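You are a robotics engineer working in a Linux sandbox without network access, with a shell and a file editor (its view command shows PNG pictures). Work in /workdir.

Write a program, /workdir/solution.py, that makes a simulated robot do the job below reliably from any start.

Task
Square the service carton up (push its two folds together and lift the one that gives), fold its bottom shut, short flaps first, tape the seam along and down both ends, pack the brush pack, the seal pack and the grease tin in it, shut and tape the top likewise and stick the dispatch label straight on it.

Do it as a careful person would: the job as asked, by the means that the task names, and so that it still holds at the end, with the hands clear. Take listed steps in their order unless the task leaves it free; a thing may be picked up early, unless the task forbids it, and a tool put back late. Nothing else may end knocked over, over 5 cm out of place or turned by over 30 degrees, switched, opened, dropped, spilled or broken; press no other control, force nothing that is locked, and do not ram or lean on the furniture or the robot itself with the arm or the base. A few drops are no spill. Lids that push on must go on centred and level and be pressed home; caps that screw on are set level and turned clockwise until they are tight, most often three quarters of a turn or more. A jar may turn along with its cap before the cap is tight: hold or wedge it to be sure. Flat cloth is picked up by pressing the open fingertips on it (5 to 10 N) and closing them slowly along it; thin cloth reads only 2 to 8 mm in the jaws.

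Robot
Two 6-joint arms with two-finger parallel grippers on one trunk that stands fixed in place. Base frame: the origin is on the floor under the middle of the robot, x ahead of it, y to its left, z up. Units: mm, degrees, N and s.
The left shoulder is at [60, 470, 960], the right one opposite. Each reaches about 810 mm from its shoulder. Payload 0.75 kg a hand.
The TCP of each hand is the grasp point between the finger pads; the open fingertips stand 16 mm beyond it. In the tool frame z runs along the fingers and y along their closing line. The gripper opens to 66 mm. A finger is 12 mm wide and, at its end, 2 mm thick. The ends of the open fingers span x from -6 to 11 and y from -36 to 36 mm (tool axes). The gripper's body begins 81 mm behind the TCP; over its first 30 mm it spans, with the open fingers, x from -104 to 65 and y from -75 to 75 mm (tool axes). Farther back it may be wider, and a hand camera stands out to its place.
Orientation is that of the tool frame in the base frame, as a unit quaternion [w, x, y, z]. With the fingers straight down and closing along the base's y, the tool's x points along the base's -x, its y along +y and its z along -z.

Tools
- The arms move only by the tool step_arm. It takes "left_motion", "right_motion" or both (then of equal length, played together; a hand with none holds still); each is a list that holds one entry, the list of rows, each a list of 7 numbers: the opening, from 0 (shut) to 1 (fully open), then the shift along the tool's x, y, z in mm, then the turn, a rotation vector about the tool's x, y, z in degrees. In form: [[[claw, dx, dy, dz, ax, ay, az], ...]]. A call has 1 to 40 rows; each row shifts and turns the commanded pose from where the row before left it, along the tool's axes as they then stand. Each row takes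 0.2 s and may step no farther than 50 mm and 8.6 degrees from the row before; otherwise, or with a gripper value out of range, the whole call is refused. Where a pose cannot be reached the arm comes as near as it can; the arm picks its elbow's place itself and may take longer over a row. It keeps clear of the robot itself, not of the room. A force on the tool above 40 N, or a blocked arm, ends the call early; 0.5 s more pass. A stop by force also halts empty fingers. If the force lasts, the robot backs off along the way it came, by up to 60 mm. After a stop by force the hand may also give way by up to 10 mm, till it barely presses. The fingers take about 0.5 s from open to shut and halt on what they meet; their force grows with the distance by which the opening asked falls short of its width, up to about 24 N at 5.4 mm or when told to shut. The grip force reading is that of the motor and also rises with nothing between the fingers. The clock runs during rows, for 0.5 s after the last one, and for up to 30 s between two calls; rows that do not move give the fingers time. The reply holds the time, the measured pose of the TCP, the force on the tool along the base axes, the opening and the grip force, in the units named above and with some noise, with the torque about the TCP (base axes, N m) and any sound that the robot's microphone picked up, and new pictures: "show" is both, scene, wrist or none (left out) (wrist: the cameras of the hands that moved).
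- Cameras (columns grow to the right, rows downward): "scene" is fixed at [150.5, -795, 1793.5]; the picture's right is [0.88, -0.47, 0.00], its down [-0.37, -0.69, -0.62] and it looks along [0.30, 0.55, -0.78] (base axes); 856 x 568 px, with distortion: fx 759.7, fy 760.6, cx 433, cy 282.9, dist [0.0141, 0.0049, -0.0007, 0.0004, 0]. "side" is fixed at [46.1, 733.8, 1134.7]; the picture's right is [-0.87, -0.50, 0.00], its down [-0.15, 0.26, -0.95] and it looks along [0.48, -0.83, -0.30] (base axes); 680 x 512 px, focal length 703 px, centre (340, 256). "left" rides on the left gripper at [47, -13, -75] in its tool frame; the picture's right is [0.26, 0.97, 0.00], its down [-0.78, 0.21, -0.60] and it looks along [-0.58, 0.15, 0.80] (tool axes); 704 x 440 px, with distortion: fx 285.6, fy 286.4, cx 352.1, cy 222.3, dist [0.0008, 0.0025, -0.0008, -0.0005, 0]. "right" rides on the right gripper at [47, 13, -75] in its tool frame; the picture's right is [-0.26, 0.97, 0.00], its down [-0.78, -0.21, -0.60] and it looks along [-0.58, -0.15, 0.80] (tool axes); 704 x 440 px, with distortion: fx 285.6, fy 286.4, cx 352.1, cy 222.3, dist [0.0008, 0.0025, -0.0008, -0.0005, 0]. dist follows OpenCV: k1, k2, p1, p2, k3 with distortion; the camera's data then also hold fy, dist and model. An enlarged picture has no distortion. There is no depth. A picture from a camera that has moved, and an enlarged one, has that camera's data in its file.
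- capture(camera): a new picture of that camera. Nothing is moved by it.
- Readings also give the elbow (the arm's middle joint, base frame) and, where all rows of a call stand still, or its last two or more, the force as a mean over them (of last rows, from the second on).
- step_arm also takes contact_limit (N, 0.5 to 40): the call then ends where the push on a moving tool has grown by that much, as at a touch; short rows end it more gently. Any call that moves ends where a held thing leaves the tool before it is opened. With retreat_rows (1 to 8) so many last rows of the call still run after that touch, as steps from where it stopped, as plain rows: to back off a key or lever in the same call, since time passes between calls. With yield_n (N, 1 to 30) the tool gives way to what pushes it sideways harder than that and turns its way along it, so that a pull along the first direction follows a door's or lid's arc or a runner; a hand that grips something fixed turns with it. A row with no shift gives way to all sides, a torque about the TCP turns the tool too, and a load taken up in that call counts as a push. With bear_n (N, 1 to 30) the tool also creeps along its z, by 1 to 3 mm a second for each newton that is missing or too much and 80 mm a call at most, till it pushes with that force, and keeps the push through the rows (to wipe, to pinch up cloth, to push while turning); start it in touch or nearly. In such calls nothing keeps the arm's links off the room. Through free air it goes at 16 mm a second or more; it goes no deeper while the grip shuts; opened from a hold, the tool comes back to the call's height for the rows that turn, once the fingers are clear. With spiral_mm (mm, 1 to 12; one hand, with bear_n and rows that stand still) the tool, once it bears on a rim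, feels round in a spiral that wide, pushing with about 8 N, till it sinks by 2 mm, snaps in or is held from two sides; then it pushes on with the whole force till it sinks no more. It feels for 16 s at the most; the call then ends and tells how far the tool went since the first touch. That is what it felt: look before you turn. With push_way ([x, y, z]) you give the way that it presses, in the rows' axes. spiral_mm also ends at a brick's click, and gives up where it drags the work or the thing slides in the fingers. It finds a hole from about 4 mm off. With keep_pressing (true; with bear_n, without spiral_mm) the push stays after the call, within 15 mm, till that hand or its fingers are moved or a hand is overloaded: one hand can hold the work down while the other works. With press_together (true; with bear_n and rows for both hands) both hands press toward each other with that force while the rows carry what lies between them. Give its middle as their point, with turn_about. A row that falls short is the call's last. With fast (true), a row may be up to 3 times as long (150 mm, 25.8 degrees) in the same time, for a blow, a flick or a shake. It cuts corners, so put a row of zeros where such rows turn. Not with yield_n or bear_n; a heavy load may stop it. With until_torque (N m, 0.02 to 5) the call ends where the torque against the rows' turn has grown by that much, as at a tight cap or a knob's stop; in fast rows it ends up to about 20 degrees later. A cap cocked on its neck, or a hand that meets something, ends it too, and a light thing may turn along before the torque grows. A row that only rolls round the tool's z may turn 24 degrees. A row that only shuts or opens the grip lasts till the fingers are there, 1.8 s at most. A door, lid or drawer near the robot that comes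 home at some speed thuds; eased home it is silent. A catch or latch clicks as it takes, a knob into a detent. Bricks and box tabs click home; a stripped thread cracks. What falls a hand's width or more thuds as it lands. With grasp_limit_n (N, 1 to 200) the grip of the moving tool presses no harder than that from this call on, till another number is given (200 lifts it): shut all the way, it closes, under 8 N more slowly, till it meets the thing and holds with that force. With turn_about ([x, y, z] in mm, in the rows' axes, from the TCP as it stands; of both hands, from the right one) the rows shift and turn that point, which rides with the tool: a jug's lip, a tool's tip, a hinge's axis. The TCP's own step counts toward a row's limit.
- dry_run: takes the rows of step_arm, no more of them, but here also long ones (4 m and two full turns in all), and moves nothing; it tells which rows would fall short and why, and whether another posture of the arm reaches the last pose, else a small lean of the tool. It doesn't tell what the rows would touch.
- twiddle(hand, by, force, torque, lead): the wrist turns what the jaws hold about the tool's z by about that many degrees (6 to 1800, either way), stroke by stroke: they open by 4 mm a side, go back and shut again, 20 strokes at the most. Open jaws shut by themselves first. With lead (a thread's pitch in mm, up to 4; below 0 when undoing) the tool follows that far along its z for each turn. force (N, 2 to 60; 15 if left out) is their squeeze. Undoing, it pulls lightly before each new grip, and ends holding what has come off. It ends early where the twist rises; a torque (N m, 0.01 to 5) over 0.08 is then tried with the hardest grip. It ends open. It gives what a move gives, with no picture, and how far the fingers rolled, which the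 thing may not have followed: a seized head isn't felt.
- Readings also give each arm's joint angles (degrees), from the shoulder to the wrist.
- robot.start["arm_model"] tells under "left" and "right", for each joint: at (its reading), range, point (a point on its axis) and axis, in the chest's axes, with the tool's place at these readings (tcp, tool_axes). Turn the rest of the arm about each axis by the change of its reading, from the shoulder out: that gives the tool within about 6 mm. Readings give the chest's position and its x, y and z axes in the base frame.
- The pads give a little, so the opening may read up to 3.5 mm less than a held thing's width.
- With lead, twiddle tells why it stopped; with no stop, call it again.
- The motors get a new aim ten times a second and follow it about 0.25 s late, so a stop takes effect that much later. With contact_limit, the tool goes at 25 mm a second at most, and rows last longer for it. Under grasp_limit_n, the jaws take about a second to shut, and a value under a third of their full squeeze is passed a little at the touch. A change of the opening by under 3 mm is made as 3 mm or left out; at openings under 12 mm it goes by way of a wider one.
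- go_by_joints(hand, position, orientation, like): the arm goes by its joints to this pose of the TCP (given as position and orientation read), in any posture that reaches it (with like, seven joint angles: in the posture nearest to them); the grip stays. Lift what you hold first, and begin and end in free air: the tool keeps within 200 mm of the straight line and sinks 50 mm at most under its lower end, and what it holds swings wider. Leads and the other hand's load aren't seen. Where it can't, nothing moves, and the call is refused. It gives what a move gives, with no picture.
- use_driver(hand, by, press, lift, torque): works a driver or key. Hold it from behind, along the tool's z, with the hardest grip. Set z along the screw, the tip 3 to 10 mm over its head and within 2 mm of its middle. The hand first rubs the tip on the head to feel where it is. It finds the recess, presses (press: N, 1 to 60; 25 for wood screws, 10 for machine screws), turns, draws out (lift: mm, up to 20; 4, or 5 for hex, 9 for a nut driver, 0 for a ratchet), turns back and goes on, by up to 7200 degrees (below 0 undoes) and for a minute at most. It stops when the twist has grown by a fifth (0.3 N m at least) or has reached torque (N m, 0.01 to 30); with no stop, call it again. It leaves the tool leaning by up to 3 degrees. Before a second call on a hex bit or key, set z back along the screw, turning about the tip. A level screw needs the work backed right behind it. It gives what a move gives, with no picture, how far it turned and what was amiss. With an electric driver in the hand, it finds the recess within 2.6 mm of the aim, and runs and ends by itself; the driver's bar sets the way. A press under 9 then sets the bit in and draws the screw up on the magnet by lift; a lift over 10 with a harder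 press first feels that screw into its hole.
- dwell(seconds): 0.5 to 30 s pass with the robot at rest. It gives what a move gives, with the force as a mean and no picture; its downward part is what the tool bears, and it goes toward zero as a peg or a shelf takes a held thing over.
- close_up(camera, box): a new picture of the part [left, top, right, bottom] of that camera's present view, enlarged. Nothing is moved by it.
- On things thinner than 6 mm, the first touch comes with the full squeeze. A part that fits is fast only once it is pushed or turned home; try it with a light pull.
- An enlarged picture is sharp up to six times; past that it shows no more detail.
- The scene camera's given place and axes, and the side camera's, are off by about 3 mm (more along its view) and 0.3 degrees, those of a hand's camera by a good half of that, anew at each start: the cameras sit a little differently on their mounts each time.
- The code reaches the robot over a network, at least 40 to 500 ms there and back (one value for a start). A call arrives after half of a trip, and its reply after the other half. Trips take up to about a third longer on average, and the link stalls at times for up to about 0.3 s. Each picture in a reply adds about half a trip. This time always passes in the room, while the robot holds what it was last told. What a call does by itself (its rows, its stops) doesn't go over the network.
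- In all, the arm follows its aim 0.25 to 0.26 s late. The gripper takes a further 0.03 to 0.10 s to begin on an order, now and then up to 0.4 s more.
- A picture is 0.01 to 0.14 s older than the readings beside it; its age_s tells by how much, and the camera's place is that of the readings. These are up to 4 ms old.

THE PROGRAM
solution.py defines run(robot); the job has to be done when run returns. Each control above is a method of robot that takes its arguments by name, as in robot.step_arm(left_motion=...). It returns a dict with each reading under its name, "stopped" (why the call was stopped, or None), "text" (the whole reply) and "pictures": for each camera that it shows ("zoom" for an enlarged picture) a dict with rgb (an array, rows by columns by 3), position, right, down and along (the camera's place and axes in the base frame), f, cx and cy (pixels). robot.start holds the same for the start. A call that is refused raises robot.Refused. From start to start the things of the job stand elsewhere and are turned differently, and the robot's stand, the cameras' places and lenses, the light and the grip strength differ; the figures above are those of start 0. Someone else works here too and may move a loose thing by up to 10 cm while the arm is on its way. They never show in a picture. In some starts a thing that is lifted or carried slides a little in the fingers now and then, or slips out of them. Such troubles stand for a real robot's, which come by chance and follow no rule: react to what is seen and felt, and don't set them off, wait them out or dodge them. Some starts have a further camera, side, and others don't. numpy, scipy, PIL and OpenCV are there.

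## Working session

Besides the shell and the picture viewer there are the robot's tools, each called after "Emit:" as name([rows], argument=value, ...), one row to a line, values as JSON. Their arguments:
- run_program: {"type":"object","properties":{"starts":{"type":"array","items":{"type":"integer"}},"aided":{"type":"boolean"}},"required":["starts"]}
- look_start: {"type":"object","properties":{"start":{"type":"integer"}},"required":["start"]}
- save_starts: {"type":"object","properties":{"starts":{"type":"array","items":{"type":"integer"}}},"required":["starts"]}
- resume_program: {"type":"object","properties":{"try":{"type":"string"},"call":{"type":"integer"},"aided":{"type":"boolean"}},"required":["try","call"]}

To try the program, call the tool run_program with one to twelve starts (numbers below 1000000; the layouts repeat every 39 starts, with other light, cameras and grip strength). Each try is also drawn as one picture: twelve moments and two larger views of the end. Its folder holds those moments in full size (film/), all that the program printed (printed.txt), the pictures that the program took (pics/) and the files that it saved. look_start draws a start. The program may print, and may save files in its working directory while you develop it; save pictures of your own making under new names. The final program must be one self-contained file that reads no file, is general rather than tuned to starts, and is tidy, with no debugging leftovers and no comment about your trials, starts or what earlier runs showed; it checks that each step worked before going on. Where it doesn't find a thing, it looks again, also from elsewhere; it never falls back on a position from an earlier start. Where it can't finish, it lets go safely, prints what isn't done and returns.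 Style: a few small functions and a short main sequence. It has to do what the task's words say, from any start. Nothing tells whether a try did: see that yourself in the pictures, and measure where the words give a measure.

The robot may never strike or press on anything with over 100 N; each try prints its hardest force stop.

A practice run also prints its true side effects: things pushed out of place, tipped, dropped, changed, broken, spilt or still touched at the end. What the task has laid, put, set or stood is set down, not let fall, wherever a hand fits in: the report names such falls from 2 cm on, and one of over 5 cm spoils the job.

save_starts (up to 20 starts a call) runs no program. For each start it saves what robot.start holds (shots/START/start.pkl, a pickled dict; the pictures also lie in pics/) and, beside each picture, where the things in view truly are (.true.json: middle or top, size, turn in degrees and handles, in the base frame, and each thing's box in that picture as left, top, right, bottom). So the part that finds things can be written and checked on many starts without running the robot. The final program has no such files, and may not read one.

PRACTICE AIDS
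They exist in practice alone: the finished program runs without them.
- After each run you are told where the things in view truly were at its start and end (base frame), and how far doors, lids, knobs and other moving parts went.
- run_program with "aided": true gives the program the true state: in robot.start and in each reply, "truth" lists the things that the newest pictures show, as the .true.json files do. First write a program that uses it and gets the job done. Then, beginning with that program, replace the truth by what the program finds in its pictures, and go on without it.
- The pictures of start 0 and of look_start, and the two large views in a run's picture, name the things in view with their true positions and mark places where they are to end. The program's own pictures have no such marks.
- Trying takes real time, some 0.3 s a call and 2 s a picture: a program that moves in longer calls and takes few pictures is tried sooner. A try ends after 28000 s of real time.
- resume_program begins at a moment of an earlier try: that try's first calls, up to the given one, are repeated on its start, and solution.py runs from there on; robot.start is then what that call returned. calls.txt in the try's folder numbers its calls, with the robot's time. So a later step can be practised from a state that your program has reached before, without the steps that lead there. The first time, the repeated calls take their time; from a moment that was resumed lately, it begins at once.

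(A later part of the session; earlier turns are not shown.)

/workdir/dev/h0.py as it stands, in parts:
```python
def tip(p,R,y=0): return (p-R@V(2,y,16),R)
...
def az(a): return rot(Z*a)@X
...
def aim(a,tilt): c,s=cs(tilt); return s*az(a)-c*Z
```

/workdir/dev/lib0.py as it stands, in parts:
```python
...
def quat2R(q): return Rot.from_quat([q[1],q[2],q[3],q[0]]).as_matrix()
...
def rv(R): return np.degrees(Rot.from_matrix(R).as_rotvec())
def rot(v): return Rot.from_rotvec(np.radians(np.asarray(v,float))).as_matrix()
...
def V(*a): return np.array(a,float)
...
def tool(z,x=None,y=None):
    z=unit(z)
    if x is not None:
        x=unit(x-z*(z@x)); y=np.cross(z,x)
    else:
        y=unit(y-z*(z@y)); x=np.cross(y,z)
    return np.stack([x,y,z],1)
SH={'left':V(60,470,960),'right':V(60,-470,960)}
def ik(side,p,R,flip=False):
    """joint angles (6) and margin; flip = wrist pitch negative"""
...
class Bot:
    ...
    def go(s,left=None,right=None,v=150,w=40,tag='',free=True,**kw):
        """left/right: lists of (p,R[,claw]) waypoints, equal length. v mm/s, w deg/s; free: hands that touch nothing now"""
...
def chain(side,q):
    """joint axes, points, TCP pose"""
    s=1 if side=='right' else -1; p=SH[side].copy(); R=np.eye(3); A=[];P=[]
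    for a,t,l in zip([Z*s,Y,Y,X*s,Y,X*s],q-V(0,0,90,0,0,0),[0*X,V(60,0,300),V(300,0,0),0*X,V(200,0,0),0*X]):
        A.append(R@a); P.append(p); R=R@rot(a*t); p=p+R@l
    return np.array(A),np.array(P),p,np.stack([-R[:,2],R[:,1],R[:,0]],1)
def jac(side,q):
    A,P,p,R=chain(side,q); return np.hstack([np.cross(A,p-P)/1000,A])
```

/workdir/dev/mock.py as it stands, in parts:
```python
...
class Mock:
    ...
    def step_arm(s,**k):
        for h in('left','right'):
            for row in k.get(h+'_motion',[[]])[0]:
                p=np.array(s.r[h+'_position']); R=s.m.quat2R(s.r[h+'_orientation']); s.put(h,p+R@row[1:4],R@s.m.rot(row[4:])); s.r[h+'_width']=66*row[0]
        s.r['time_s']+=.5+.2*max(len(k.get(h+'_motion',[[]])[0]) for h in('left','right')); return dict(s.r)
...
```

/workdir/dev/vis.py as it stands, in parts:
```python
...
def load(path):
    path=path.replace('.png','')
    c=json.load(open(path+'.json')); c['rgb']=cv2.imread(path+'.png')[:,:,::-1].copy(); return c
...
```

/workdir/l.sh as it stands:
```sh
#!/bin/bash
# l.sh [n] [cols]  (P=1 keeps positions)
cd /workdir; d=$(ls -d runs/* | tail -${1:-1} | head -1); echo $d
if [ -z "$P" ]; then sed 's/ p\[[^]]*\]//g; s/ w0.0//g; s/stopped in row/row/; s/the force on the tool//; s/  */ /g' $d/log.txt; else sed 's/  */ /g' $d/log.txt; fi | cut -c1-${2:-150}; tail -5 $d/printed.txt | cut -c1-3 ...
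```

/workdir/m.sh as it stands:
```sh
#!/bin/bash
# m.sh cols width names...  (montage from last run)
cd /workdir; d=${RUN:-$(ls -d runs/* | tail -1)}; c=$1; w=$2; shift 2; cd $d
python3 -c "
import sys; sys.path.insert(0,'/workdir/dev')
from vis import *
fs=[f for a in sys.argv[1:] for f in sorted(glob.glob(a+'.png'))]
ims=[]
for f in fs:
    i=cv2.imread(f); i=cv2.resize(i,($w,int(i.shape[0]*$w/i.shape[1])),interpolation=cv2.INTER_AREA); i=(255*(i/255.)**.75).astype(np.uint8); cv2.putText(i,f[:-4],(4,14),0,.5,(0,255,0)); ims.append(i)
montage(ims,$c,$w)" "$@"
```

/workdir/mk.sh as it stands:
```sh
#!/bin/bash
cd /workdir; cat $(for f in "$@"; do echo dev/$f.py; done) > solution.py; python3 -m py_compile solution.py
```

Emit:
resume_program(try="037_start1", call=165, aided=true)

```text
start 1: the program ran to its end; ended at 740 s after 31 calls; force stops 0; side effects: sk carton front bottom is still touched; sk gun is still touched; picture: runs/038_start1/film.png
truly, at the start (base frame, mm): service carton middle [435.0, -66.0, 742.0], turned -100.0 degrees; brush pack middle [335.0, 120.0, 755.0], turned 16.0 degrees; service carton inside top [391.0, -59.0, 818.0], turned -100.0 degrees; seal pack middle [433.0, 399.0, 753.0], turned -142.0 degrees; grease tin middle [553.0, 334.0, 757.0], turned 23.0 degrees; dispatch label middle [525.0, 218.0, 815.0], turned -91.0 degrees; label feeder middle [551.0, 217.0, 777.0], turned -91.0 degrees; service carton front bottom flap middle [348.0, -51.0, 742.0], turned to 0.0 degrees (shut 90.0, open 0.0); service carton back bottom flap middle [322.0, -199.0, 751.0], turned to 0.0 degrees (shut 90.0, open 0.0); service carton left bottom flap middle [358.0, -17.0, 748.0], turned to 0.0 degrees (shut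 90.0, open 0.0); service carton back wall middle [410.0, -214.0, 751.0], turned to 178.0 degrees (shut 90.0, open 0.0); service carton left wall middle [441.0, -32.0, 748.0], turned to 2.0 degrees (shut 90.0, open 0.0); service carton right bottom flap middle [320.0, -234.0, 744.0], turned to -0.0 degrees (shut 90.0, open 0.0); service carton right wall middle [404.0, -249.0, 744.0], turned to 2.0 degrees (shut 90.0, open 0.0); service carton front top flap middle [523.0, -81.0, 742.0], turned to 0.0 degrees (shut 90.0, open 0.0); service carton left top flap middle [525.0, -46.0, 748.0], turned to 0.0 degrees (shut 90.0, open 0.0)
truly, at the end (base frame, mm): service carton middle [406.0, -98.0, 866.0], turned 169.0 degrees; brush pack middle [335.0, 120.0, 755.0], turned 16.0 degrees; seal pack middle [433.0, 399.0, 753.0], turned -142.0 degrees; grease tin middle [553.0, 334.0, 757.0], turned 23.0 degrees; dispatch label middle [525.0, 218.0, 815.0], turned -91.0 degrees; service carton right bottom flap middle [318.0, -159.0, 914.0], turned to 88.8 degrees (shut 90.0, open 0.0); red tape gun middle [466.0, -421.0, 1042.0], turned -10.0 degrees; service carton right wall middle [280.0, -151.0, 866.0], turned to 88.8 degrees (shut 90.0, open 0.0); service carton front bottom flap middle [399.0, -135.0, 924.0], turned to 79.2 degrees (shut 90.0, open 0.0); service carton back bottom flap middle [379.0, -218.0, 940.0], turned to 52.7 degrees (shut 90.0, open 0.0); service carton back wall middle [374.0, -248.0, 866.0], turned to 91.2 degrees (shut 90.0, open 0.0); service carton right top flap middle [280.0, -151.0, 781.0], turned to 0.0 degrees (shut 90.0, open 0.0); service carton left bottom flap middle [462.0, -187.0, 914.0], turned to 89.2 degrees (shut 90.0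, open 0.0); service carton front top flap middle [407.0, -98.0, 778.0], turned to -0.6 degrees (shut 90.0, open 0.0); service carton back top flap middle [374.0, -246.0, 778.0], turned to 3.9 degrees (shut 90.0, open 0.0); service carton left wall middle [500.0, -195.0, 866.0], turned to 88.8 degrees (shut 90.0, open 0.0)
truly, parts that move: service carton front bottom flap turns from 90 (shut) to 0 (open) degrees: 0 at the start, -1.3 to 79.2 on the way, 79.2 at the end; service carton back bottom flap turns from 90 (shut) to 0 (open) degrees: 0 at the start, -3.1 to 89.8 on the way, 52.7 at the end; service carton left bottom flap turns from 90 (shut) to 0 (open) degrees: 0 at the start, 0 to 109.7 on the way, 89.2 at the end; service carton back wall turns from 90 (shut) to 0 (open) degrees: 178 at the start, 90.3 to 178 on the way, 91.2 at the end; service carton left wall turns from 90 (shut) to 0 (open) degrees: 2 at the start, 2 to 89.7 on the way, 88.8 at the end; service carton right bottom flap turns from 90 (shut) to 0 (open) degrees: -0 at the start, -0 to 92.2 on the way, 88.8 at the end; service carton right wall turns from 90 (shut) to 0 (open) degrees: 2 at the start, 2 to 89.7 on the way, 88.8 at the end; service carton front top flap turns from 90 (shut) to 0 (open) degrees: 0 at the start, -0.6 to 1.1 on the way, -0.6 at the end
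```

```bash
cd /workdir; ./l.sh 1 200; ./m.sh 3 450 'a_*' 'b_*' 'c_*'
```

```text
runs/038_start1
[ 389.5 -168.5 918. ] [-1. 0.3 0. ]
#2 t701 R e[ 1.7 2.3 -2.7] r0.6 F[6.4 4.8 2.7]
#3 t702 R e[ 1. -1.7 0.5] r0.6 F[0.9 0. 5.5]
 c[416.0, -96.0, 869.0] y163.0 t91 BBF=-0 FBF=41 LBF=89 RBF=91 BTF=4 FTF=1 RTF=0 BW=93 LW=87 RW=87
#4 R30 t705 R e[ 1.6 -4.3 0. ] r0.4 F[ -4.1 -10.7 -0.8]
 c[418.0, -93.0, 866.0] y164.0 t90 BBF=20 FBF=43 LBF=89 RBF=91 BTF=1 FTF=1 RTF=0 BW=93 LW=87 RW=87
#5 R60 t707 R e[ 1.9 -1.6 2.3] r0.7 F[-4. -8.2 2.1]
 c[419.0, -91.0, 866.0] y165.0 t90 BBF=53 FBF=43 LBF=89 RBF=91 BTF=1 FTF=1 RTF=0 BW=93 LW=87 RW=87
#6 R90 t709 R e[0.6 3.2 4.4] r1.0 F[2.4 1.6 8.1]
 c[419.0, -92.0, 866.0] y165.0 t90 BBF=83 FBF=42 LBF=89 RBF=90 BTF=2 FTF=0 RTF=0 BW=92 LW=88 RW=88
#7 t710 R e[0.5 2.5 4.2] r0.9 F[3.4 0.8 8.7]
 c[419.0, -92.0, 866.0] y165.0 t90 BBF=86 FBF=42 LBF=89 RBF=90 BTF=2 FTF=0 RTF=0 BW=92 LW=88 RW=88
#12 grip t713 L e[ 4.2 2. -2.2] r0.8 F[-0.5 8.7 0.5] w26.8
#13 t714 L e[ -2.9 -1.1 -14.5] r2.7 F[ 1.3 -15.7 -1.8] w26.6
 c[407.0, -88.0, 866.0] y168.0 t90 BBF=88 FBF=23 LBF=90 RBF=90 BTF=2 FTF=0 RTF=0 BW=90 LW=90 RW=90
#15 t718 L e[2.2 2.7 1.5] r0.3 F[ 4.5 -7.4 0.9] w65.5
#16 t720 L e[-1.5 -1.1 7. ] r0.9 F[-3.5 9.6 -0.8] w65.5
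 c[407.0, -88.0, 866.0] y168.0 t90 BBF=89 FBF=23 LBF=90 RBF=90 BTF=2 FTF=0 RTF=0 BW=90 LW=90 RW=90
 c[407.0, -88.0, 866.0] y168.0 t90 BBF=89 FBF=23 LBF=90 RBF=90 BTF=2 FTF=0 RTF=0 BW=90 LW=90 RW=90
#19 L50 t722 L e[ 3.3 -0.2 10.1] r1.1 F[-3.4 14.4 2.1] w66.1
 c[408.0, -93.0, 866.0] y169.0 t90 BBF=89 FBF=40 LBF=90 RBF=90 BTF=3 FTF=0 RTF=0 BW=93 LW=87 RW=87
#20 L90 t725 L e[ 2.7 -3.8 18.7] r2.2 F[ 1.7 -1. 7.4] w65.9
 c[408.0, -95.0, 866.0] y169.0 t90 BBF=90 FBF=67 LBF=90 RBF=90 BTF=5 FTF=-1 RTF=0 BW=93 LW=87 RW=87
#21 t726 L e[ 2.9 -3.9 16.1] r1.8 F[-0.8 8.6 5. ] w65.9
 c[408.0, -95.0, 866.0] y169.0 t90 BBF=90 FBF=79 LBF=90 RBF=90 BTF=5 FTF=-1 RTF=0 BW=93 LW=87 RW=87
#22 t727 R e[-0.9 0.3 -2.2] r0.4 F[-0.2 0.4 -4.8]
 c[407.0, -97.0, 866.0] y169.0 t90 BBF=53 FBF=79 LBF=89 RBF=89 BTF=4 FTF=-1 RTF=0 BW=91 LW=89 RW=89
#25 t730 R e[-0.5 -1.7 -1. ] r0.6 F[-2.6 -0.3 0.6] w66.1
 !! limit right [ 7. 17.1 123.3 -58.3 10.7 71.1]
#27 t733 R e[-0.5 4.3 1. ] r0.9 F[0.6 1. 2.4] w43.0
#28 t735 R e[ 0.7 -1.9 0.9] r0.4 F[-5.3 -0.5 3.9] w43.0
#29 grip t736 R e[ 2. -1.9 1. ] r1.1 F[-4.8 0. 2.9] w22.1
#30 t740 R e[-2.3 0.2 -6.8] r1.2 F[ 1.3 -0.5 -9.1] w22.0
 red tape gun ([466.0, -421.0, 1042.0], -10.0, 6, [997.0, 1086.0], [[372.0, -422.0, 1050.0]])
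```

View /tmp/m.png

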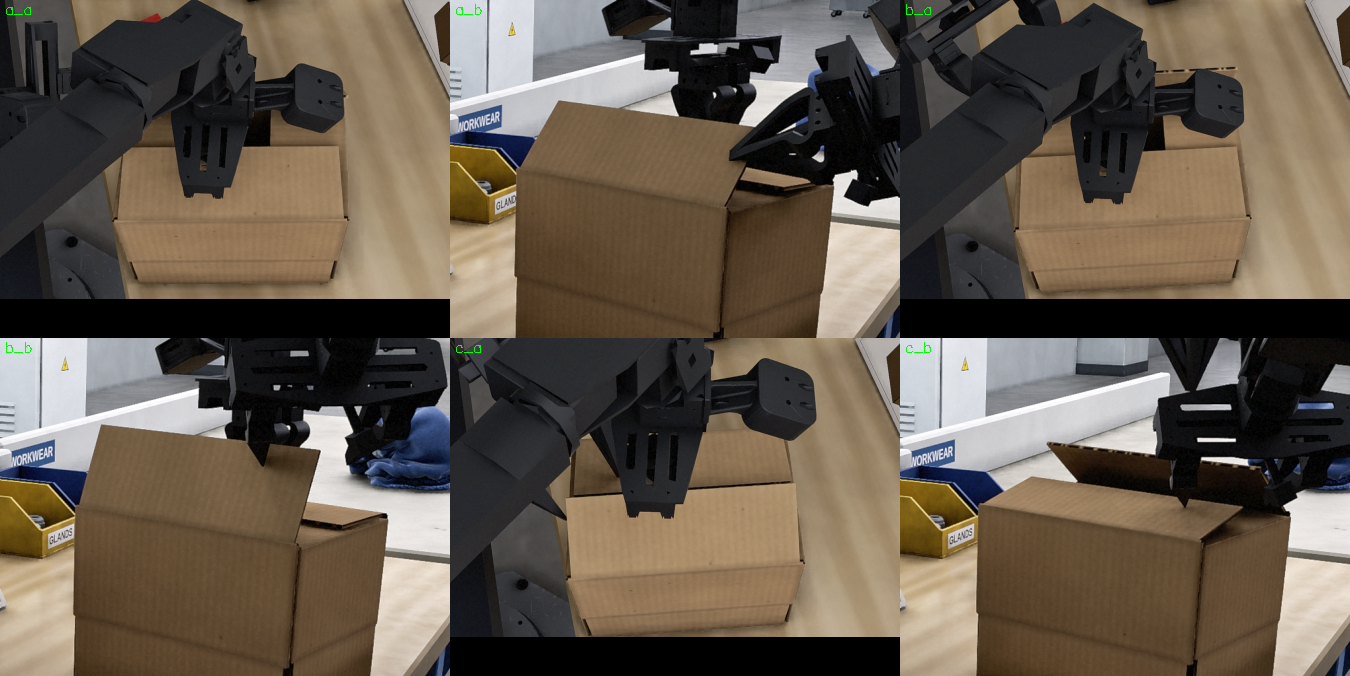

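```bash
cd /workdir; cat dev/id.py | head -40; ls runs/038_start1 | head -30; head -c 600 runs/038_start1/calls.txt; python3 - <<'E'
import pickle
d=pickle.load(open('/workdir/shots/1/start.pkl','rb')); print(d.keys()); print(d['arm_model']['left'])
E
```

```text
import pickle,numpy as np,glob,cv2
np.set_printoptions(precision=2,suppress=True,linewidth=200)
im=np.full((4*220,6*260,3),255,np.uint8); row=0
for f in sorted(glob.glob('/workdir/runs/*/id.pkl')):
    D=pickle.load(open(f,'rb'))
    for h in('left','right'):
        c=np.array([d[1] for d in D if d[0]==h]); m=np.array([d[3] for d in D if d[0]==h]); j=np.array([d[2] for d in D if d[0]==h])
        e=c-m; dm=np.diff(m,axis=0); e=e[1:]
        print(h,'ik-joint',(m-j).mean(0),(m-j).std(0))
        for k in range(6):
            pos=dm[:,k]>.4; neg=dm[:,k]<-.4
            print(f'  j{k} +{np.median(e[pos,k]):.2f}({e[pos,k].std():.2f}) {np.median(e[neg,k]):.2f}({e[neg,k].std():.2f})',end='')
            ox,oy=k*260+130,row*220+110
            cv2.line(im,(ox-120,oy),(ox+120,oy),(200,200,200)); cv2.line(im,(ox,oy-100),(ox,oy+100),(200,200,200))
            for a,b in zip(dm[:,k],e[:,k]): cv2.circle(im,(int(ox+30*np.arcsinh(a*1.)),int(oy-60*b)),2,(0,0,255),-1)
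        print(); row+=1
cv2.imwrite('/tmp/m.png',im)
a_a.png
a_b.png
b_a.png
b_b.png
c_a.png
c_b.png
calls.txt
film
film.png
log.txt
pics
printed.txt
solution.py
1 2.4 s step_arm
2 4.3 s step_arm
3 6.3 s step_arm
4 8.3 s step_arm
5 10.0 s step_arm
6 12.8 s step_arm
7 14.7 s step_arm
8 16.8 s step_arm
9 18.8 s step_arm
10 19.8 s step_arm
11 22.0 s step_arm
12 23.6 s step_arm
13 28.2 s step_arm
14 31.2 s step_arm
15 31.4 s close_up
16 31.6 s close_up
17 33.6 s step_arm
18 33.7 s close_up
19 34.0 s close_up
20 35.0 s step_arm
21 38.6 s step_arm
22 40.2 s step_arm
23 41.9 s step_arm
24 43.5 s step_arm
25 45.1 s step_arm
26 45.2 s close_up
27 45.4 s close_up
28 49.3 s step_arm
29 51.1 s step_arm
30 56.7 s dwell
31 56.8 s capture
32 58.5 s step_arm
33 64.7 sdict_keys(['stopped', 'text', 'time_s', 'left_position', 'left_orientation', 'left_wrist_force', 'left_moment', 'left_width', 'left_grasp_force', 'left_joint angles', 'left_elbow', 'right_position', 'right_orientation', 'right_wrist_force', 'right_moment', 'right_width', 'right_grasp_force', 'right_joint angles', 'right_elbow', 'chest position', 'chest axes', 'pictures', 'arm_model'])
{'at': [27.53, 15.09, 0.0, 85.05, 0.05, 80.58, 27.39], 'range': [[-175.0, 175.0], [-104.0, 70.0], [0.0, 0.0], [2.0, 178.0], [-175.0, 175.0], [-105.0, 126.0], [-175.0, 175.0]], 'point': [[60.0, 470.0, -48.1], [60.0, 470.0, 0.0], [60.0, 470.0, 0.0], [180.2, 407.3, 274.2], [354.8, 316.3, 239.0], [442.1, 270.8, 221.4], [440.9, 271.4, 116.6]], 'axis': [[0.0, 0.0, -1.0], [0.4622, 0.8868, 0.0], [0.0, 0.0, 0.0], [0.4622, 0.8868, 0.0], [-0.8729, 0.455, 0.176], [0.4621, 0.8869, -0.0009], [0.0115, -0.005, 0.9999]], 'slides': [False, False, False, False, False, False, False], 'tcp': [439.9, 271.8, 21.6], 'tool_axes': [[-0.9999, 0.0015, 0.0107], [0.0016, 1.0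, 0.0049], [-0.0107, 0.005, -0.9999]]}
```

```bash
cd /workdir; cat > dev/id2.py <<'E'
def run(robot):
    rng=np.random.default_rng(0); D=[]; r=robot.start
    pose=lambda r,h:(V(*r[h+'_position']),quat2R(r[h+'_orientation']))
    cmd={h:pose(r,h) for h in SH}
    def move(T):
        n=int(max(max(np.linalg.norm(T[h][0]-cmd[h][0])/28,np.linalg.norm(rv(cmd[h][1].T@T[h][1]))/6) for h in SH))+1; rows={}
        for h in SH:
            p0,R0=cmd[h]; t=rv(R0.T@T[h][1]); rows[h+'_motion']=[[[1.,*map(float,(R0@rot(t*i/n)).T@(T[h][0]-p0)/n),*map(float,t/n)] for i in range(n)]+[[1.,0,0,0,0,0,0]]*3]; cmd[h]=T[h]
        r=robot.step_arm(**rows)
        if r['stopped'] or 'reach' in r['text']: print(r['stopped'],r['text'][:200]); return False
        for h in SH: D.append((h,ik(h,*cmd[h])[0],np.delete(r[h+'_joint angles'],2),ik(h,*pose(r,h))[0],V(*r[h+'_wrist_force']),V(*r[h+'_moment']),pose(r,h)[0]-cmd[h][0]))
        return True
    for k in range(40):
        T={}
        for h in SH:
            s=1 if h=='right' else -1
            while 1:
                q=V(rng.uniform(-20,35),rng.uniform(-25,45),rng.uniform(50,130),rng.uniform(-35,35),rng.uniform(25,95),rng.uniform(-40,60)); p,R=chain(h,q)[2:]
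                if 1060<p[2]<1200 and 300<p[0]<520 and abs(p[1])>200 and ik(h,p,R)[1]<570: break
            T[h]=(p,R)
        if not move(T): break
        for j in range(2):
            if not move({h:(cmd[h][0]+rng.normal(0,5,3),cmd[h][1]@rot(rng.normal(0,1,3))) for h in SH}): break
    pickle.dump(D,open('id2.pkl','wb'))
E
./mk.sh lib0 id2
```

```text
(no output)
```

Emit:
run_program(starts=[1,7])

```text
start 1: the program ran to its end; ended at 261 s after 120 calls; force stops 0; side effects: none; picture: runs/039_start1/film.png
truly, at the start (base frame, mm): service carton middle [435.0, -66.0, 742.0], turned -100.0 degrees; brush pack middle [335.0, 120.0, 755.0], turned 16.0 degrees; service carton inside top [391.0, -59.0, 818.0], turned -100.0 degrees; seal pack middle [433.0, 399.0, 753.0], turned -142.0 degrees; grease tin middle [553.0, 334.0, 757.0], turned 23.0 degrees; dispatch label middle [525.0, 218.0, 815.0], turned -91.0 degrees; label feeder middle [551.0, 217.0, 777.0], turned -91.0 degrees; service carton front bottom flap middle [348.0, -51.0, 742.0], turned to 0.0 degrees (shut 90.0, open 0.0); service carton back bottom flap middle [322.0, -199.0, 751.0], turned to 0.0 degrees (shut 90.0, open 0.0); service carton left bottom flap middle [358.0, -17.0, 748.0], turned to 0.0 degrees (shut 90.0, open 0.0); service carton back wall middle [410.0, -214.0, 751.0], turned to 178.0 degrees (shut 90.0, open 0.0); service carton left wall middle [441.0, -32.0, 748.0], turned to 2.0 degrees (shut 90.0, open 0.0); service carton right bottom flap middle [320.0, -234.0, 744.0], turned to -0.0 degrees (shut 90.0, open 0.0); service carton right wall middle [404.0, -249.0, 744.0], turned to 2.0 degrees (shut 90.0, open 0.0); service carton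 front top flap middle [523.0, -81.0, 742.0], turned to 0.0 degrees (shut 90.0, open 0.0); service carton left top flap middle [525.0, -46.0, 748.0], turned to 0.0 degrees (shut 90.0, open 0.0)
truly, at the end (base frame, mm): service carton middle [435.0, -66.0, 742.0], turned -100.0 degrees; brush pack middle [335.0, 120.0, 755.0], turned 16.0 degrees; service carton inside top [391.0, -59.0, 818.0], turned -100.0 degrees; seal pack middle [433.0, 399.0, 753.0], turned -142.0 degrees; grease tin middle [553.0, 334.0, 757.0], turned 23.0 degrees; dispatch label middle [525.0, 218.0, 815.0], turned -91.0 degrees; label feeder middle [551.0, 217.0, 777.0], turned -91.0 degrees; red tape gun middle [550.0, -436.0, 769.0], turned -9.0 degrees
truly, parts that move: service carton front bottom flap turns from 90 (shut) to 0 (open) degrees: 0 at the start, 0 to 0 on the way, 0 at the end; service carton back bottom flap turns from 90 (shut) to 0 (open) degrees: 0 at the start, 0 to 0 on the way, 0 at the end; service carton left bottom flap turns from 90 (shut) to 0 (open) degrees: 0 at the start, 0 to 0 on the way, 0 at the end; service carton back wall turns from 90 (shut) to 0 (open) degrees: 178 at the start, 178 to 178 on the way, 178 at the end; service carton left wall turns from 90 (shut) to 0 (open) degrees: 2 at the start, 2 to 2 on the way, 2 at the end; service carton right bottom flap turns from 90 (shut) to 0 (open) degrees: -0 at the start, -0 to -0 on the way, -0 at the end; service carton right wall turns from 90 (shut) to 0 (open) degrees: 2 at the start, 2 to 2 on the way, 2 at the end; service carton front top flap turns from 90 (shut) to 0 (open) degrees: 0 at the start, 0 to 0 on the way, 0 at the end

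start 7: the program ran to its end; ended at 263 s after 120 calls; force stops 0; side effects: none; picture: runs/039_start7/film.png
truly, at the start (base frame, mm): service carton middle [460.0, -196.0, 742.0], turned -98.0 degrees; brush pack middle [350.0, 64.0, 755.0], turned -108.0 degrees; service carton inside top [416.0, -190.0, 818.0], turned -98.0 degrees; seal pack middle [416.0, 264.0, 753.0], turned 115.0 degrees; grease tin middle [592.0, 222.0, 757.0], turned 180.0 degrees; dispatch label middle [452.0, 76.0, 815.0], turned -81.0 degrees; label feeder middle [478.0, 80.0, 777.0], turned -81.0 degrees; service carton left bottom flap middle [381.0, -150.0, 748.0], turned to 0.0 degrees (shut 90.0, open 0.0); service carton front bottom flap middle [372.0, -184.0, 742.0], turned to 0.0 degrees (shut 90.0, open 0.0); service carton left wall middle [465.0, -162.0, 748.0], turned to 2.0 degrees (shut 90.0, open 0.0); service carton back bottom flap middle [351.0, -333.0, 751.0], turned to 0.0 degrees (shut 90.0, open 0.0); service carton left top flap middle [549.0, -173.0, 748.0], turned to 0.0 degrees (shut 90.0, open 0.0); service carton back wall middle [439.0, -345.0, 751.0], turned to 178.0 degrees (shut 90.0, open 0.0); service carton right bottom flap middle [350.0, -368.0, 744.0], turned to -0.0 degrees (shut 90.0, open 0.0); service carton front top flap middle [548.0, -209.0, 742.0], turned to 0.0 degrees (shut 90.0, open 0.0); service carton right wall middle [434.0, -380.0, 744.0], turned to 2.0 degrees (shut 90.0, open 0.0)
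truly, at the end (base frame, mm): service carton middle [460.0, -196.0, 742.0], turned -98.0 degrees; brush pack middle [350.0, 64.0, 755.0], turned -108.0 degrees; service carton inside top [416.0, -190.0, 818.0], turned -98.0 degrees; seal pack middle [416.0, 264.0, 753.0], turned 115.0 degrees; grease tin middle [592.0, 222.0, 757.0], turned 180.0 degrees; dispatch label middle [452.0, 76.0, 815.0], turned -81.0 degrees; label feeder middle [478.0, 80.0, 777.0], turned -81.0 degrees; red tape gun middle [535.0, -541.0, 769.0], turned 16.0 degrees
truly, parts that move: service carton left bottom flap turns from 90 (shut) to 0 (open) degrees: 0 at the start, 0 to 0 on the way, 0 at the end; service carton front bottom flap turns from 90 (shut) to 0 (open) degrees: 0 at the start, 0 to 0 on the way, 0 at the end; service carton left wall turns from 90 (shut) to 0 (open) degrees: 2 at the start, 2 to 2 on the way, 2 at the end; service carton back bottom flap turns from 90 (shut) to 0 (open) degrees: 0 at the start, 0 to 0 on the way, 0 at the end; service carton left top flap turns from 90 (shut) to 0 (open) degrees: 0 at the start, 0 to 0 on the way, 0 at the end; service carton back wall turns from 90 (shut) to 0 (open) degrees: 178 at the start, 178 to 178 on the way, 178 at the end; service carton right bottom flap turns from 90 (shut) to 0 (open) degrees: -0 at the start, -0 to -0 on the way, -0 at the end; service carton front top flap turns from 90 (shut) to 0 (open) degrees: 0 at the start, 0 to 0 on the way, 0 at the end
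```

```bash
cd /workdir; cat > dev/id3.py <<'E'
from lib0 import *
import glob
np.set_printoptions(precision=2)
for f in sorted(glob.glob('/workdir/runs/*/id2.pkl')):
    D=pickle.load(open(f,'rb'))
    for h in SH:
        d=[x for x in D if x[0]==h]; e=np.array([x[1]-x[3] for x in d]); q=np.array([x[3] for x in d]); tau=np.array([jac(h,x[3])@np.r_[x[4],x[5]] for x in d])
        print(f,h,len(d),'joint-ik',np.array([x[2]-x[3] for x in d]).mean(0),np.array([x[2]-x[3] for x in d]).std(0))
        G=np.array([[np.cos(np.radians(a[1]+11.3-90)),np.cos(np.radians(a[1]+a[2]-90)),1] for a in q])
        for k in range(6):
            gz=np.array([jac(h,a)[k,2] for a in q])
            A=np.c_[tau[:,k],G,gz]; c=np.linalg.lstsq(A,e[:,k],rcond=None)[0]; A1=np.c_[tau[:,k],G[:,2]]; c1=np.linalg.lstsq(A1,e[:,k],rcond=None)[0]
            print(f'  j{k} kp={-57.3/c1[0]:.1f} off={c1[1]:.2f} res={np.std(e[:,k]-A1@c1):.3f} | with grav kp={-57.3/c[0]:.1f}',c[1:],f'res={np.std(e[:,k]-A@c):.3f}  e90={np.percentile(e[:,k],[8,92])} tau={np.percentile(tau[:,k],[8,92])}')
E
cd dev; python3 id3.py
```

```text
/workdir/runs/039_start1/id2.pkl left 120 joint-ik [-0.    0.11 -0.08  0.01  0.01 -0.05] [0.05 0.05 0.06 0.08 0.07 0.08]
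  j0 kp=348.0 off=0.56 res=0.353 | with grav kp=344.3 [-0.51 -3.65  4.18  0.  ] res=0.336  e90=[0.13 1.1 ] tau=[-0.82  0.82]
  j1 kp=-222.1 off=-0.11 res=0.655 | with grav kp=-226.6 [-0.29  1.2  -2.08 -2.07] res=0.650  e90=[-1.01  0.8 ] tau=[-0.76  1.29]
  j2 kp=338.8 off=0.07 res=0.239 | with grav kp=310.6 [ 0.45 -1.51  1.56  0.05] res=0.213  e90=[-0.6   0.59] tau=[-2.54  3.02]
  j3 kp=137.6 off=-0.76 res=0.495 | with grav kp=147.9 [ 0.34 -1.49  0.69  0.88] res=0.483  e90=[-1.5  -0.05] tau=[-0.34  0.33]
  j4 kp=-886.4 off=-0.29 res=0.299 | with grav kp=-745.4 [-0.18  1.13 -1.28  1.48] res=0.293  e90=[-0.8   0.16] tau=[-1.56  2.02]
  j5 kp=23.0 off=0.46 res=0.392 | with grav kp=26.0 [-0.63  1.69 -1.17  0.  ] res=0.361  e90=[-0.05  1.03] tau=[-0.04  0.05]
/workdir/runs/039_start1/id2.pkl right 120 joint-ik [-0.01  0.11 -0.08  0.02  0.01 -0.05] [0.05 0.05 0.06 0.07 0.06 0.08]
  j0 kp=1142.7 off=0.61 res=0.367 | with grav kp=1362.3 [-0.93 -9.02  9.61  0.  ] res=0.304  e90=[0.07 1.16] tau=[-0.73  0.69]
  j1 kp=-340.5 off=-0.17 res=0.688 | with grav kp=-317.9 [-0.64 -0.08 -1.19 -2.9 ] res=0.679  e90=[-1.23  0.64] tau=[-0.69  1.17]
  j2 kp=312.1 off=-0.25 res=0.297 | with grav kp=301.8 [ 1.01  3.75 -4.62 -1.56] res=0.242  e90=[-0.92  0.31] tau=[-2.42  2.84]
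  j3 kp=-669.0 off=-1.11 res=0.459 | with grav kp=-200.1 [  1.27  11.18 -12.25   1.21] res=0.372  e90=[-1.77 -0.41] tau=[-0.28  0.37]
  j4 kp=-833.9 off=0.10 res=0.310 | with grav kp=-712.4 [-0.53 -2.62  2.88  2.13] res=0.293  e90=[-0.38  0.58] tau=[-1.6   1.76]
  j5 kp=18.8 off=0.43 res=0.405 | with grav kp=21.2 [-1.12 -2.67  3.16  0.  ] res=0.349  e90=[-0.13  1.07] tau=[-0.04  0.05]
/workdir/runs/039_start7/id2.pkl left 120 joint-ik [-0.    0.11 -0.09  0.02  0.01 -0.06] [0.05 0.05 0.07 0.08 0.08 0.08]
  j0 kp=600.5 off=1.01 res=0.425 | with grav kp=596.4 [-0.93 -3.74  4.75  0.  ] res=0.377  e90=[0.48 1.7 ] tau=[-0.7   0.66]
  j1 kp=-412.4 off=-0.11 res=0.811 | with grav kp=-481.3 [-0.22 -3.41  1.75 -3.86] res=0.784  e90=[-1.22  0.94] tau=[-0.77  1.15]
  j2 kp=326.6 off=-0.22 res=0.332 | with grav kp=320.1 [ 0.04 -1.33  1.06 -0.08] res=0.331  e90=[-0.83  0.42] tau=[-2.31  2.7 ]
  j3 kp=166.0 off=-1.45 res=0.525 | with grav kp=138.4 [ 0.81 -2.22  0.69  0.57] res=0.485  e90=[-2.24 -0.73] tau=[-0.3   0.31]
  j4 kp=-661.5 off=-0.13 res=0.413 | with grav kp=-678.4 [-0.01 -0.04  0.07  2.09] res=0.405  e90=[-0.71  0.42] tau=[-1.48  1.65]
  j5 kp=17.2 off=0.90 res=0.503 | with grav kp=17.4 [-1.23  3.76 -2.73  0.  ] res=0.402  e90=[0.22 1.65] tau=[-0.05  0.04]
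/workdir/runs/039_start7/id2.pkl right 120 joint-ik [ 0.    0.11 -0.09  0.01  0.01 -0.04] [0.05 0.05 0.06 0.07 0.07 0.07]
  j0 kp=1303.9 off=0.50 res=0.388 | with grav kp=11185.7 [ -1.06 -10.94  11.39   0.  ] res=0.307  e90=[-0.11  1.03] tau=[-0.74  0.74]
  j1 kp=-503.3 off=-0.22 res=0.794 | with grav kp=-433.9 [-0.69 -1.04 -0.73 -4.  ] res=0.777  e90=[-1.46  0.76] tau=[-0.75  1.27]
  j2 kp=328.9 off=-0.12 res=0.356 | with grav kp=321.9 [ 0.88  6.22 -6.78 -1.17] res=0.316  e90=[-0.89  0.54] tau=[-2.5   2.95]
  j3 kp=6929.2 off=-0.96 res=0.468 | with grav kp=-232.6 [  1.27  12.54 -13.42   2.06] res=0.368  e90=[-1.62 -0.32] tau=[-0.36  0.39]
  j4 kp=-1082.2 off=-0.05 res=0.382 | with grav kp=-867.4 [-0.65 -5.5   5.63  2.75] res=0.357  e90=[-0.63  0.47] tau=[-1.74  1.88]
  j5 kp=174.1 off=0.42 res=0.435 | with grav kp=321.8 [-1.19 -3.85  4.33  0.  ] res=0.377  e90=[-0.22  0.95] tau=[-0.04  0.04]
```

```bash
cd /workdir; cat > dev/id4.py <<'E'
def run(robot):
    b=Bot(robot); D=[]
    for h,P,a,t in(('right',V(330,-480,0),0,0),('right',V(480,-620,0),0,35),('left',V(450,30,0)*0+V(330,290,0),-30,0),('left',V(480,110,0),-45,35)):
        R=tool(aim(a,t),x=-az(a)); b.claw[h]=0
        b.go(**{h:tip(P+900*Z,R)}); b.go(**{h:tip(P+760*Z,R)}); b.go(**{h:tip(P+720*Z,R)},v=25,contact_limit=10)
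        p,R=b.pose(h); c=[p,R]; seq=[]
        for d in [V(0,0,-2)]*3+[V(0,0,-1)]+[V(1,0,0)]*3+[V(-1,0,0)]*6+[V(1,0,0)]*3+[V(0,1,0)]*3+[V(0,-1,0)]*6+[V(0,1,0)]*3+[V(0,0,2)]*3:
            r=robot.step_arm(**{h+'_motion':[[[0.,*map(float,R.T@d),0,0,0]]+[[0.]*7]*4]}); c[0]=c[0]+d; b.last=r
            seq.append((c[0].copy(),*b.pose(h),V(*r[h+'_wrist_force']),V(*r[h+'_moment']),r['stopped']))
            if r['stopped']: break
        D.append((h,R,seq)); b.go(**{h:tip(P+950*Z,R)})
    pickle.dump(D,open('id4.pkl','wb'))
E
./mk.sh lib0 h0 id4
```

```text
(no output)
```

Emit:
run_program(starts=[1], aided=true)

```text
start 1: the program ran to its end; ended at 233 s after 140 calls; force stops 0; side effects: none; picture: runs/040_start1/film.png
truly, at the start (base frame, mm): service carton middle [435.0, -66.0, 742.0], turned -100.0 degrees; brush pack middle [335.0, 120.0, 755.0], turned 16.0 degrees; service carton inside top [391.0, -59.0, 818.0], turned -100.0 degrees; seal pack middle [433.0, 399.0, 753.0], turned -142.0 degrees; grease tin middle [553.0, 334.0, 757.0], turned 23.0 degrees; dispatch label middle [525.0, 218.0, 815.0], turned -91.0 degrees; label feeder middle [551.0, 217.0, 777.0], turned -91.0 degrees; service carton front bottom flap middle [348.0, -51.0, 742.0], turned to 0.0 degrees (shut 90.0, open 0.0); service carton back bottom flap middle [322.0, -199.0, 751.0], turned to 0.0 degrees (shut 90.0, open 0.0); service carton left bottom flap middle [358.0, -17.0, 748.0], turned to 0.0 degrees (shut 90.0, open 0.0); service carton back wall middle [410.0, -214.0, 751.0], turned to 178.0 degrees (shut 90.0, open 0.0); service carton left wall middle [441.0, -32.0, 748.0], turned to 2.0 degrees (shut 90.0, open 0.0); service carton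 right bottom flap middle [320.0, -234.0, 744.0], turned to -0.0 degrees (shut 90.0, open 0.0); service carton right wall middle [404.0, -249.0, 744.0], turned to 2.0 degrees (shut 90.0, open 0.0); service carton front top flap middle [523.0, -81.0, 742.0], turned to 0.0 degrees (shut 90.0, open 0.0); service carton left top flap middle [525.0, -46.0, 748.0], turned to 0.0 degrees (shut 90.0, open 0.0)
truly, at the end (base frame, mm): service carton middle [435.0, -66.0, 742.0], turned -100.0 degrees; brush pack middle [335.0, 120.0, 755.0], turned 16.0 degrees; service carton inside top [391.0, -59.0, 818.0], turned -100.0 degrees; seal pack middle [433.0, 399.0, 753.0], turned -142.0 degrees; grease tin middle [553.0, 334.0, 757.0], turned 23.0 degrees; dispatch label middle [525.0, 218.0, 815.0], turned -91.0 degrees; label feeder middle [551.0, 217.0, 777.0], turned -91.0 degrees; service carton left wall middle [441.0, -32.0, 748.0], turned to 2.0 degrees (shut 90.0, open 0.0); service carton left top flap middle [525.0, -46.0, 748.0], turned to 0.0 degrees (shut 90.0, open 0.0); service carton left bottom flap middle [358.0, -17.0, 748.0], turned to 0.0 degrees (shut 90.0, open 0.0); red tape gun middle [550.0, -436.0, 769.0], turned -9.0 degrees; service carton front top flap middle [523.0, -81.0, 742.0], turned to 0.0 degrees (shut 90.0, open 0.0); service carton front bottom flap middle [348.0, -51.0, 742.0], turned to 0.0 degrees (shut 90.0, open 0.0); service carton back wall middle [410.0, -214.0, 751.0], turned to 178.0 degrees (shut 90.0, open 0.0); cable gland middle [815.0, -578.0, 761.0], turned -80.0 degrees; service carton back top flap middle [497.0, -229.0, 751.0], turned to 0.0 degrees (shut 90.0, open 0.0)
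truly, parts that move: service carton front bottom flap turns from 90 (shut) to 0 (open) degrees: 0 at the start, 0 to 0 on the way, 0 at the end; service carton back bottom flap turns from 90 (shut) to 0 (open) degrees: 0 at the start, 0 to 0 on the way, 0 at the end; service carton left bottom flap turns from 90 (shut) to 0 (open) degrees: 0 at the start, 0 to 0 on the way, 0 at the end; service carton back wall turns from 90 (shut) to 0 (open) degrees: 178 at the start, 178 to 178 on the way, 178 at the end; service carton left wall turns from 90 (shut) to 0 (open) degrees: 2 at the start, 2 to 2 on the way, 2 at the end; service carton right bottom flap turns from 90 (shut) to 0 (open) degrees: -0 at the start, -0 to -0 on the way, -0 at the end; service carton right wall turns from 90 (shut) to 0 (open) degrees: 2 at the start, 2 to 2 on the way, 2 at the end; service carton front top flap turns from 90 (shut) to 0 (open) degrees: 0 at the start, 0 to 0 on the way, 0 at the end
```

```bash
cd /workdir/dev; python3 - <<'E'
from lib0 import *
import glob
np.set_printoptions(precision=2)
D=pickle.load(open(sorted(glob.glob('/workdir/runs/*/id4.pkl'))[-1],'rb'))
for h,R,seq in D:
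    print(h,len(seq),seq[-1][-1])
    e=np.array([ik(h,s[0],R)[0]-ik(h,s[1],s[2])[0] for s in seq]); tau=np.array([jac(h,ik(h,s[1],s[2])[0])@np.r_[s[3],s[4]] for s in seq])
    for i in (0,1,2,3,6,12,18,24,len(seq)-1):
        if i<len(seq): print('  ',seq[i][0]-seq[i][1],seq[i][3],seq[i][4],e[i],tau[i])
    print('  kp',[f'{-57.3*np.polyfit(e[:,k],tau[:,k],1)[0]:.0f}({np.corrcoef(e[:,k],tau[:,k])[0,1]:.2f})' for k in range(6)])
E
```

```text
right 31 None
   [-0.2  0.  -2. ] [-4.7 -0.4  7. ] [ 0.01  0.   -0.01] [-0.    0.41  0.03  0.   -0.44 -0.  ] [-0.16 -0.96  1.32 -0.03  0.93  0.01]
   [-0.2  0.  -3.9] [-3.8 -0.5 11.1] [ 0.02  0.24 -0.03] [-0.    0.81  0.02  0.   -0.83 -0.  ] [-0.2  -2.03  0.62 -0.02  0.98  0.03]
   [-0.4  0.2 -5.7] [-9.3  0.4 19.9] [-0.03  0.19  0.01] [-0.04  1.18  0.05  0.28 -1.22 -0.3 ] [ 0.04 -3.36  2.06 -0.02  2.02 -0.01]
   [-0.4  0.2 -6.7] [-7.9 -0.5 25.6] [ 0.01  0.49 -0.03] [-0.04  1.39  0.04  0.28 -1.43 -0.3 ] [-0.24 -4.92  0.97 -0.04  2.03  0.03]
   [ 2.5  0.2 -6.6] [-16.9   0.2  27.9] [-0.01  0.    0.02] [-0.03  1.56 -0.4   0.3  -1.38 -0.3 ] [-0.08 -4.2   4.46 -0.05  3.36 -0.02]
   [-3.3  0.2 -6.7] [-2.9  0.4 26.9] [0.01 0.63 0.03] [-0.06  1.24  0.4   0.26 -1.29 -0.29] [ 0.11 -6.15 -1.42 -0.01  1.14 -0.03]
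   [-0.4  3.  -6.7] [-12.9  -4.7  26.1] [-0.07  0.16  0.  ] [ 0.46  1.42 -0.03  0.55 -1.27 -0.15] [-1.4  -4.39  2.87 -0.44  2.66 -0.  ]
   [-0.4 -2.7 -6.6] [-10.8   5.1  26.5] [ 0.05  0.31 -0.01] [-0.57  1.42 -0.06  0.   -1.24 -0.69] [ 1.29 -4.71  2.13  0.41  2.45  0.01]
   [-0.2  0.1 -0.9] [-3.4  0.7  6.1] [ 0.03 -0.14 -0.04] [ 0.02  0.17  0.04 -0.   -0.21  0.02] [ 0.12 -1.11  0.7   0.1   0.54  0.04]
  kp ['149(-0.93)', '169(-0.72)', '402(-0.92)', '43(-0.74)', '77(-0.63)', '-3(0.42)']
right 31 None
   [-0.2  0.1 -2. ] [-2.3  0.8  4.1] [ 0.1  -0.13  0.04] [-0.12  0.41  0.16  2.25  0.57 -2.25] [ 0.03 -1.39 -0.    0.02  0.36  0.03]
   [-1.   1.1 -4.3] [-0.1 -0.1  2. ] [-0.05  0.05  0.02] [-0.13  0.72  0.12  1.72  0.71 -1.98] [-0.04 -0.85 -0.44  0.    0.09 -0.05]
   [-1.1  1.3 -6. ] [-2.5  1.2  5.2] [-0.12  0.13 -0.05] [-0.14  1.03  0.08  2.28  0.88 -2.45] [ 0.07 -1.67  0.02 -0.04  0.13 -0.03]
   [-1.3  1.4 -6.9] [-4.6  1.7  8.8] [-0.11  0.21 -0.05] [-0.12  1.16  0.04  2.31  0.83 -2.49] [-0.04 -2.77  0.14 -0.05  0.21 -0.02]
   [ 0.6  1.8 -6.9] [-10.3   2.9   9.9] [ 0.08 -0.02  0.03] [ 0.13  1.27 -0.27  2.31  0.6  -2.37] [-0.32 -2.24  2.17 -0.21  0.12  0.02]
   [-5.4  1.8 -7. ] [ 7.3 -2.1  3.3] [-0.12  0.07 -0.06] [-0.24  0.78  0.76  2.48  0.69 -2.87] [ 0.17 -2.97 -3.99  0.4   0.71 -0.02]
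   [-2.4  4.8 -6.9] [-1.2 -1.1  6.5] [-0.01 -0.06  0.08] [ 0.31  0.92  0.44  2.53  0.63 -2.71] [-0.56 -2.82 -1.36  0.1   0.34 -0.07]
   [-2.4 -1.1 -6.9] [-2.9  4.6  7.7] [-0.06  0.17 -0.13] [-0.44  1.11 -0.04  1.4   0.62 -1.66] [ 1.36 -2.34  0.3  -0.04  0.75  0.07]
   [-1.5  1.3 -1.1] [ 4.1 -2.  -0.8] [ 0.08 -0.15  0.  ] [-0.01  0.07  0.51  2.22  0.45 -2.51] [-0.21 -0.67 -1.87  0.26  0.25  0.05]
  kp ['122(-0.79)', '85(-0.64)', '289(-0.96)', '-1(0.04)', '36(-0.39)', '-3(0.42)']
left 31 None
   [ 0.  0. -2.] [-0.5  0.4  9.3] [ 0.18  0.22 -0.05] [ 0.07  0.37 -0.04 -0.21 -0.3   0.24] [ 0.03 -2.6  -0.85 -0.06  0.42 -0.05]
   [-0.1  0.  -4. ] [-1.9  1.5 14.2] [ 0.23  0.34 -0.02] [ 0.05  0.76 -0.11 -0.14 -0.5   0.17] [-0.04 -3.7  -0.66 -0.04  0.9  -0.02]
   [-0.1  0.  -6. ] [-3.9  2.9 21. ] [ 0.27  0.44 -0.05] [ 0.05  1.12 -0.12 -0.13 -0.85  0.17] [-0.03 -5.31 -0.48 -0.06  1.5  -0.05]
   [-0.1  0.  -6.9] [-5.6  3.5 23.9] [ 0.34  0.47 -0.09] [ 0.03  1.32 -0.22 -0.06 -0.85  0.08] [ 0.15 -5.82 -0.06 -0.07  1.91 -0.09]
   [ 2.8  0.  -6.9] [-14.5   7.8  23.5] [ 0.05  0.09 -0.03] [-0.23  1.52 -0.67 -0.14 -0.71 -0.11] [ 0.53 -4.17  4.01  0.13  3.4  -0.03]
   [-3.  -0.1 -7. ] [-2.   3.9 21.4] [ 0.26  0.4  -0.02] [ 0.31  1.14  0.23  0.01 -1.    0.18] [-0.67 -5.68 -1.05 -0.23  1.24 -0.02]
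   [-0.1  2.9 -7. ] [-5.8  1.2 19.3] [0.23 0.32 0.  ] [-0.42  1.21  0.06  0.   -0.91 -0.42] [ 0.72 -4.74 -0.05  0.22  1.49  0.  ]
   [-0.1 -3.  -7. ] [-9.7 10.7 21.4] [0.04 0.05 0.05] [ 0.42  1.45 -0.48  0.08 -0.87  0.35] [-1.19 -4.02  3.2  -0.32  2.88  0.05]
   [ 0.   0.1 -1. ] [-2.   1.8  3.3] [-0.06 -0.15 -0.01] [-0.1   0.2  -0.05  0.28 -0.08 -0.34] [-0.12 -0.68  0.56 -0.07  0.38 -0.01]
  kp ['145(-0.87)', '124(-0.59)', '360(-0.86)', '18(-0.30)', '96(-0.49)', '-2(0.16)']
left 31 None
   [ 0.5 -0.5 -1.8] [-2.   0.5  2.6] [ 0.22 -0.12 -0.06] [ 0.02  0.31  0.15  4.82 -0.87 -4.8 ] [ 0.56 -1.01 -0.04 -0.19  0.07 -0.19]
   [ 0.3 -0.1 -4.2] [-1.4  1.5  3.8] [ 0.24 -0.1   0.02] [ 0.03  0.62  0.05  4.36 -0.89 -4.71] [-0.15 -1.61 -0.32 -0.14 -0.14 -0.12]
   [ 0.   0.2 -6.5] [-4.3  2.7  4.4] [ 0.26 -0.1   0.07] [ 0.06  0.89  0.16  6.4  -1.3  -7.03] [ 0.33 -1.34  0.67 -0.12  0.32 -0.09]
   [-0.5  0.5 -7.7] [-4.2  3.   5.7] [0.29 0.07 0.03] [ 0.1   1.    0.06  4.39 -1.11 -5.23] [ 0.21 -1.89  0.46 -0.09  0.34 -0.07]
   [ 1.2  1.2 -8. ] [-7.   5.   5.7] [ 0.1  -0.2   0.24] [-0.09  1.15 -0.26  3.03 -0.85 -3.77] [ 0.16 -1.55  1.45  0.03  0.48  0.07]
   [-4.6  0.9 -7.5] [ 6.  -1.1  1.3] [ 0.53  0.3  -0.33] [ 0.26  0.59  0.78  7.   -1.01 -6.8 ] [-1.35 -1.21 -1.91 -0.39 -0.68 -0.37]
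   [-1.1  4.5 -7.4] [ 0.5 -2.7  3.1] [ 0.56 -0.22  0.14] [-0.23  0.62  0.6   4.85 -0.79 -5.01] [ 0.82 -1.94 -1.6  -0.2  -0.51 -0.22]
   [-1.7 -2.2 -7.4] [-5.1  4.9  5.6] [ 0.18 -0.13  0.1 ] [ 0.31  1.08 -0.32  3.03 -0.55 -3.41] [-0.34 -1.69  1.   -0.09  0.29 -0.05]
   [-0.7  0.9 -1.2] [ 5.1 -2.8 -0.7] [ 0.24 -0.05 -0.05] [ 0.05  0.02  0.44  1.78 -0.69 -1.75] [-0.6  -0.63 -1.89 -0.16 -0.83 -0.16]
  kp ['148(-0.62)', '41(-0.38)', '200(-0.89)', '2(-0.51)', '27(-0.23)', '-1(0.24)']
```

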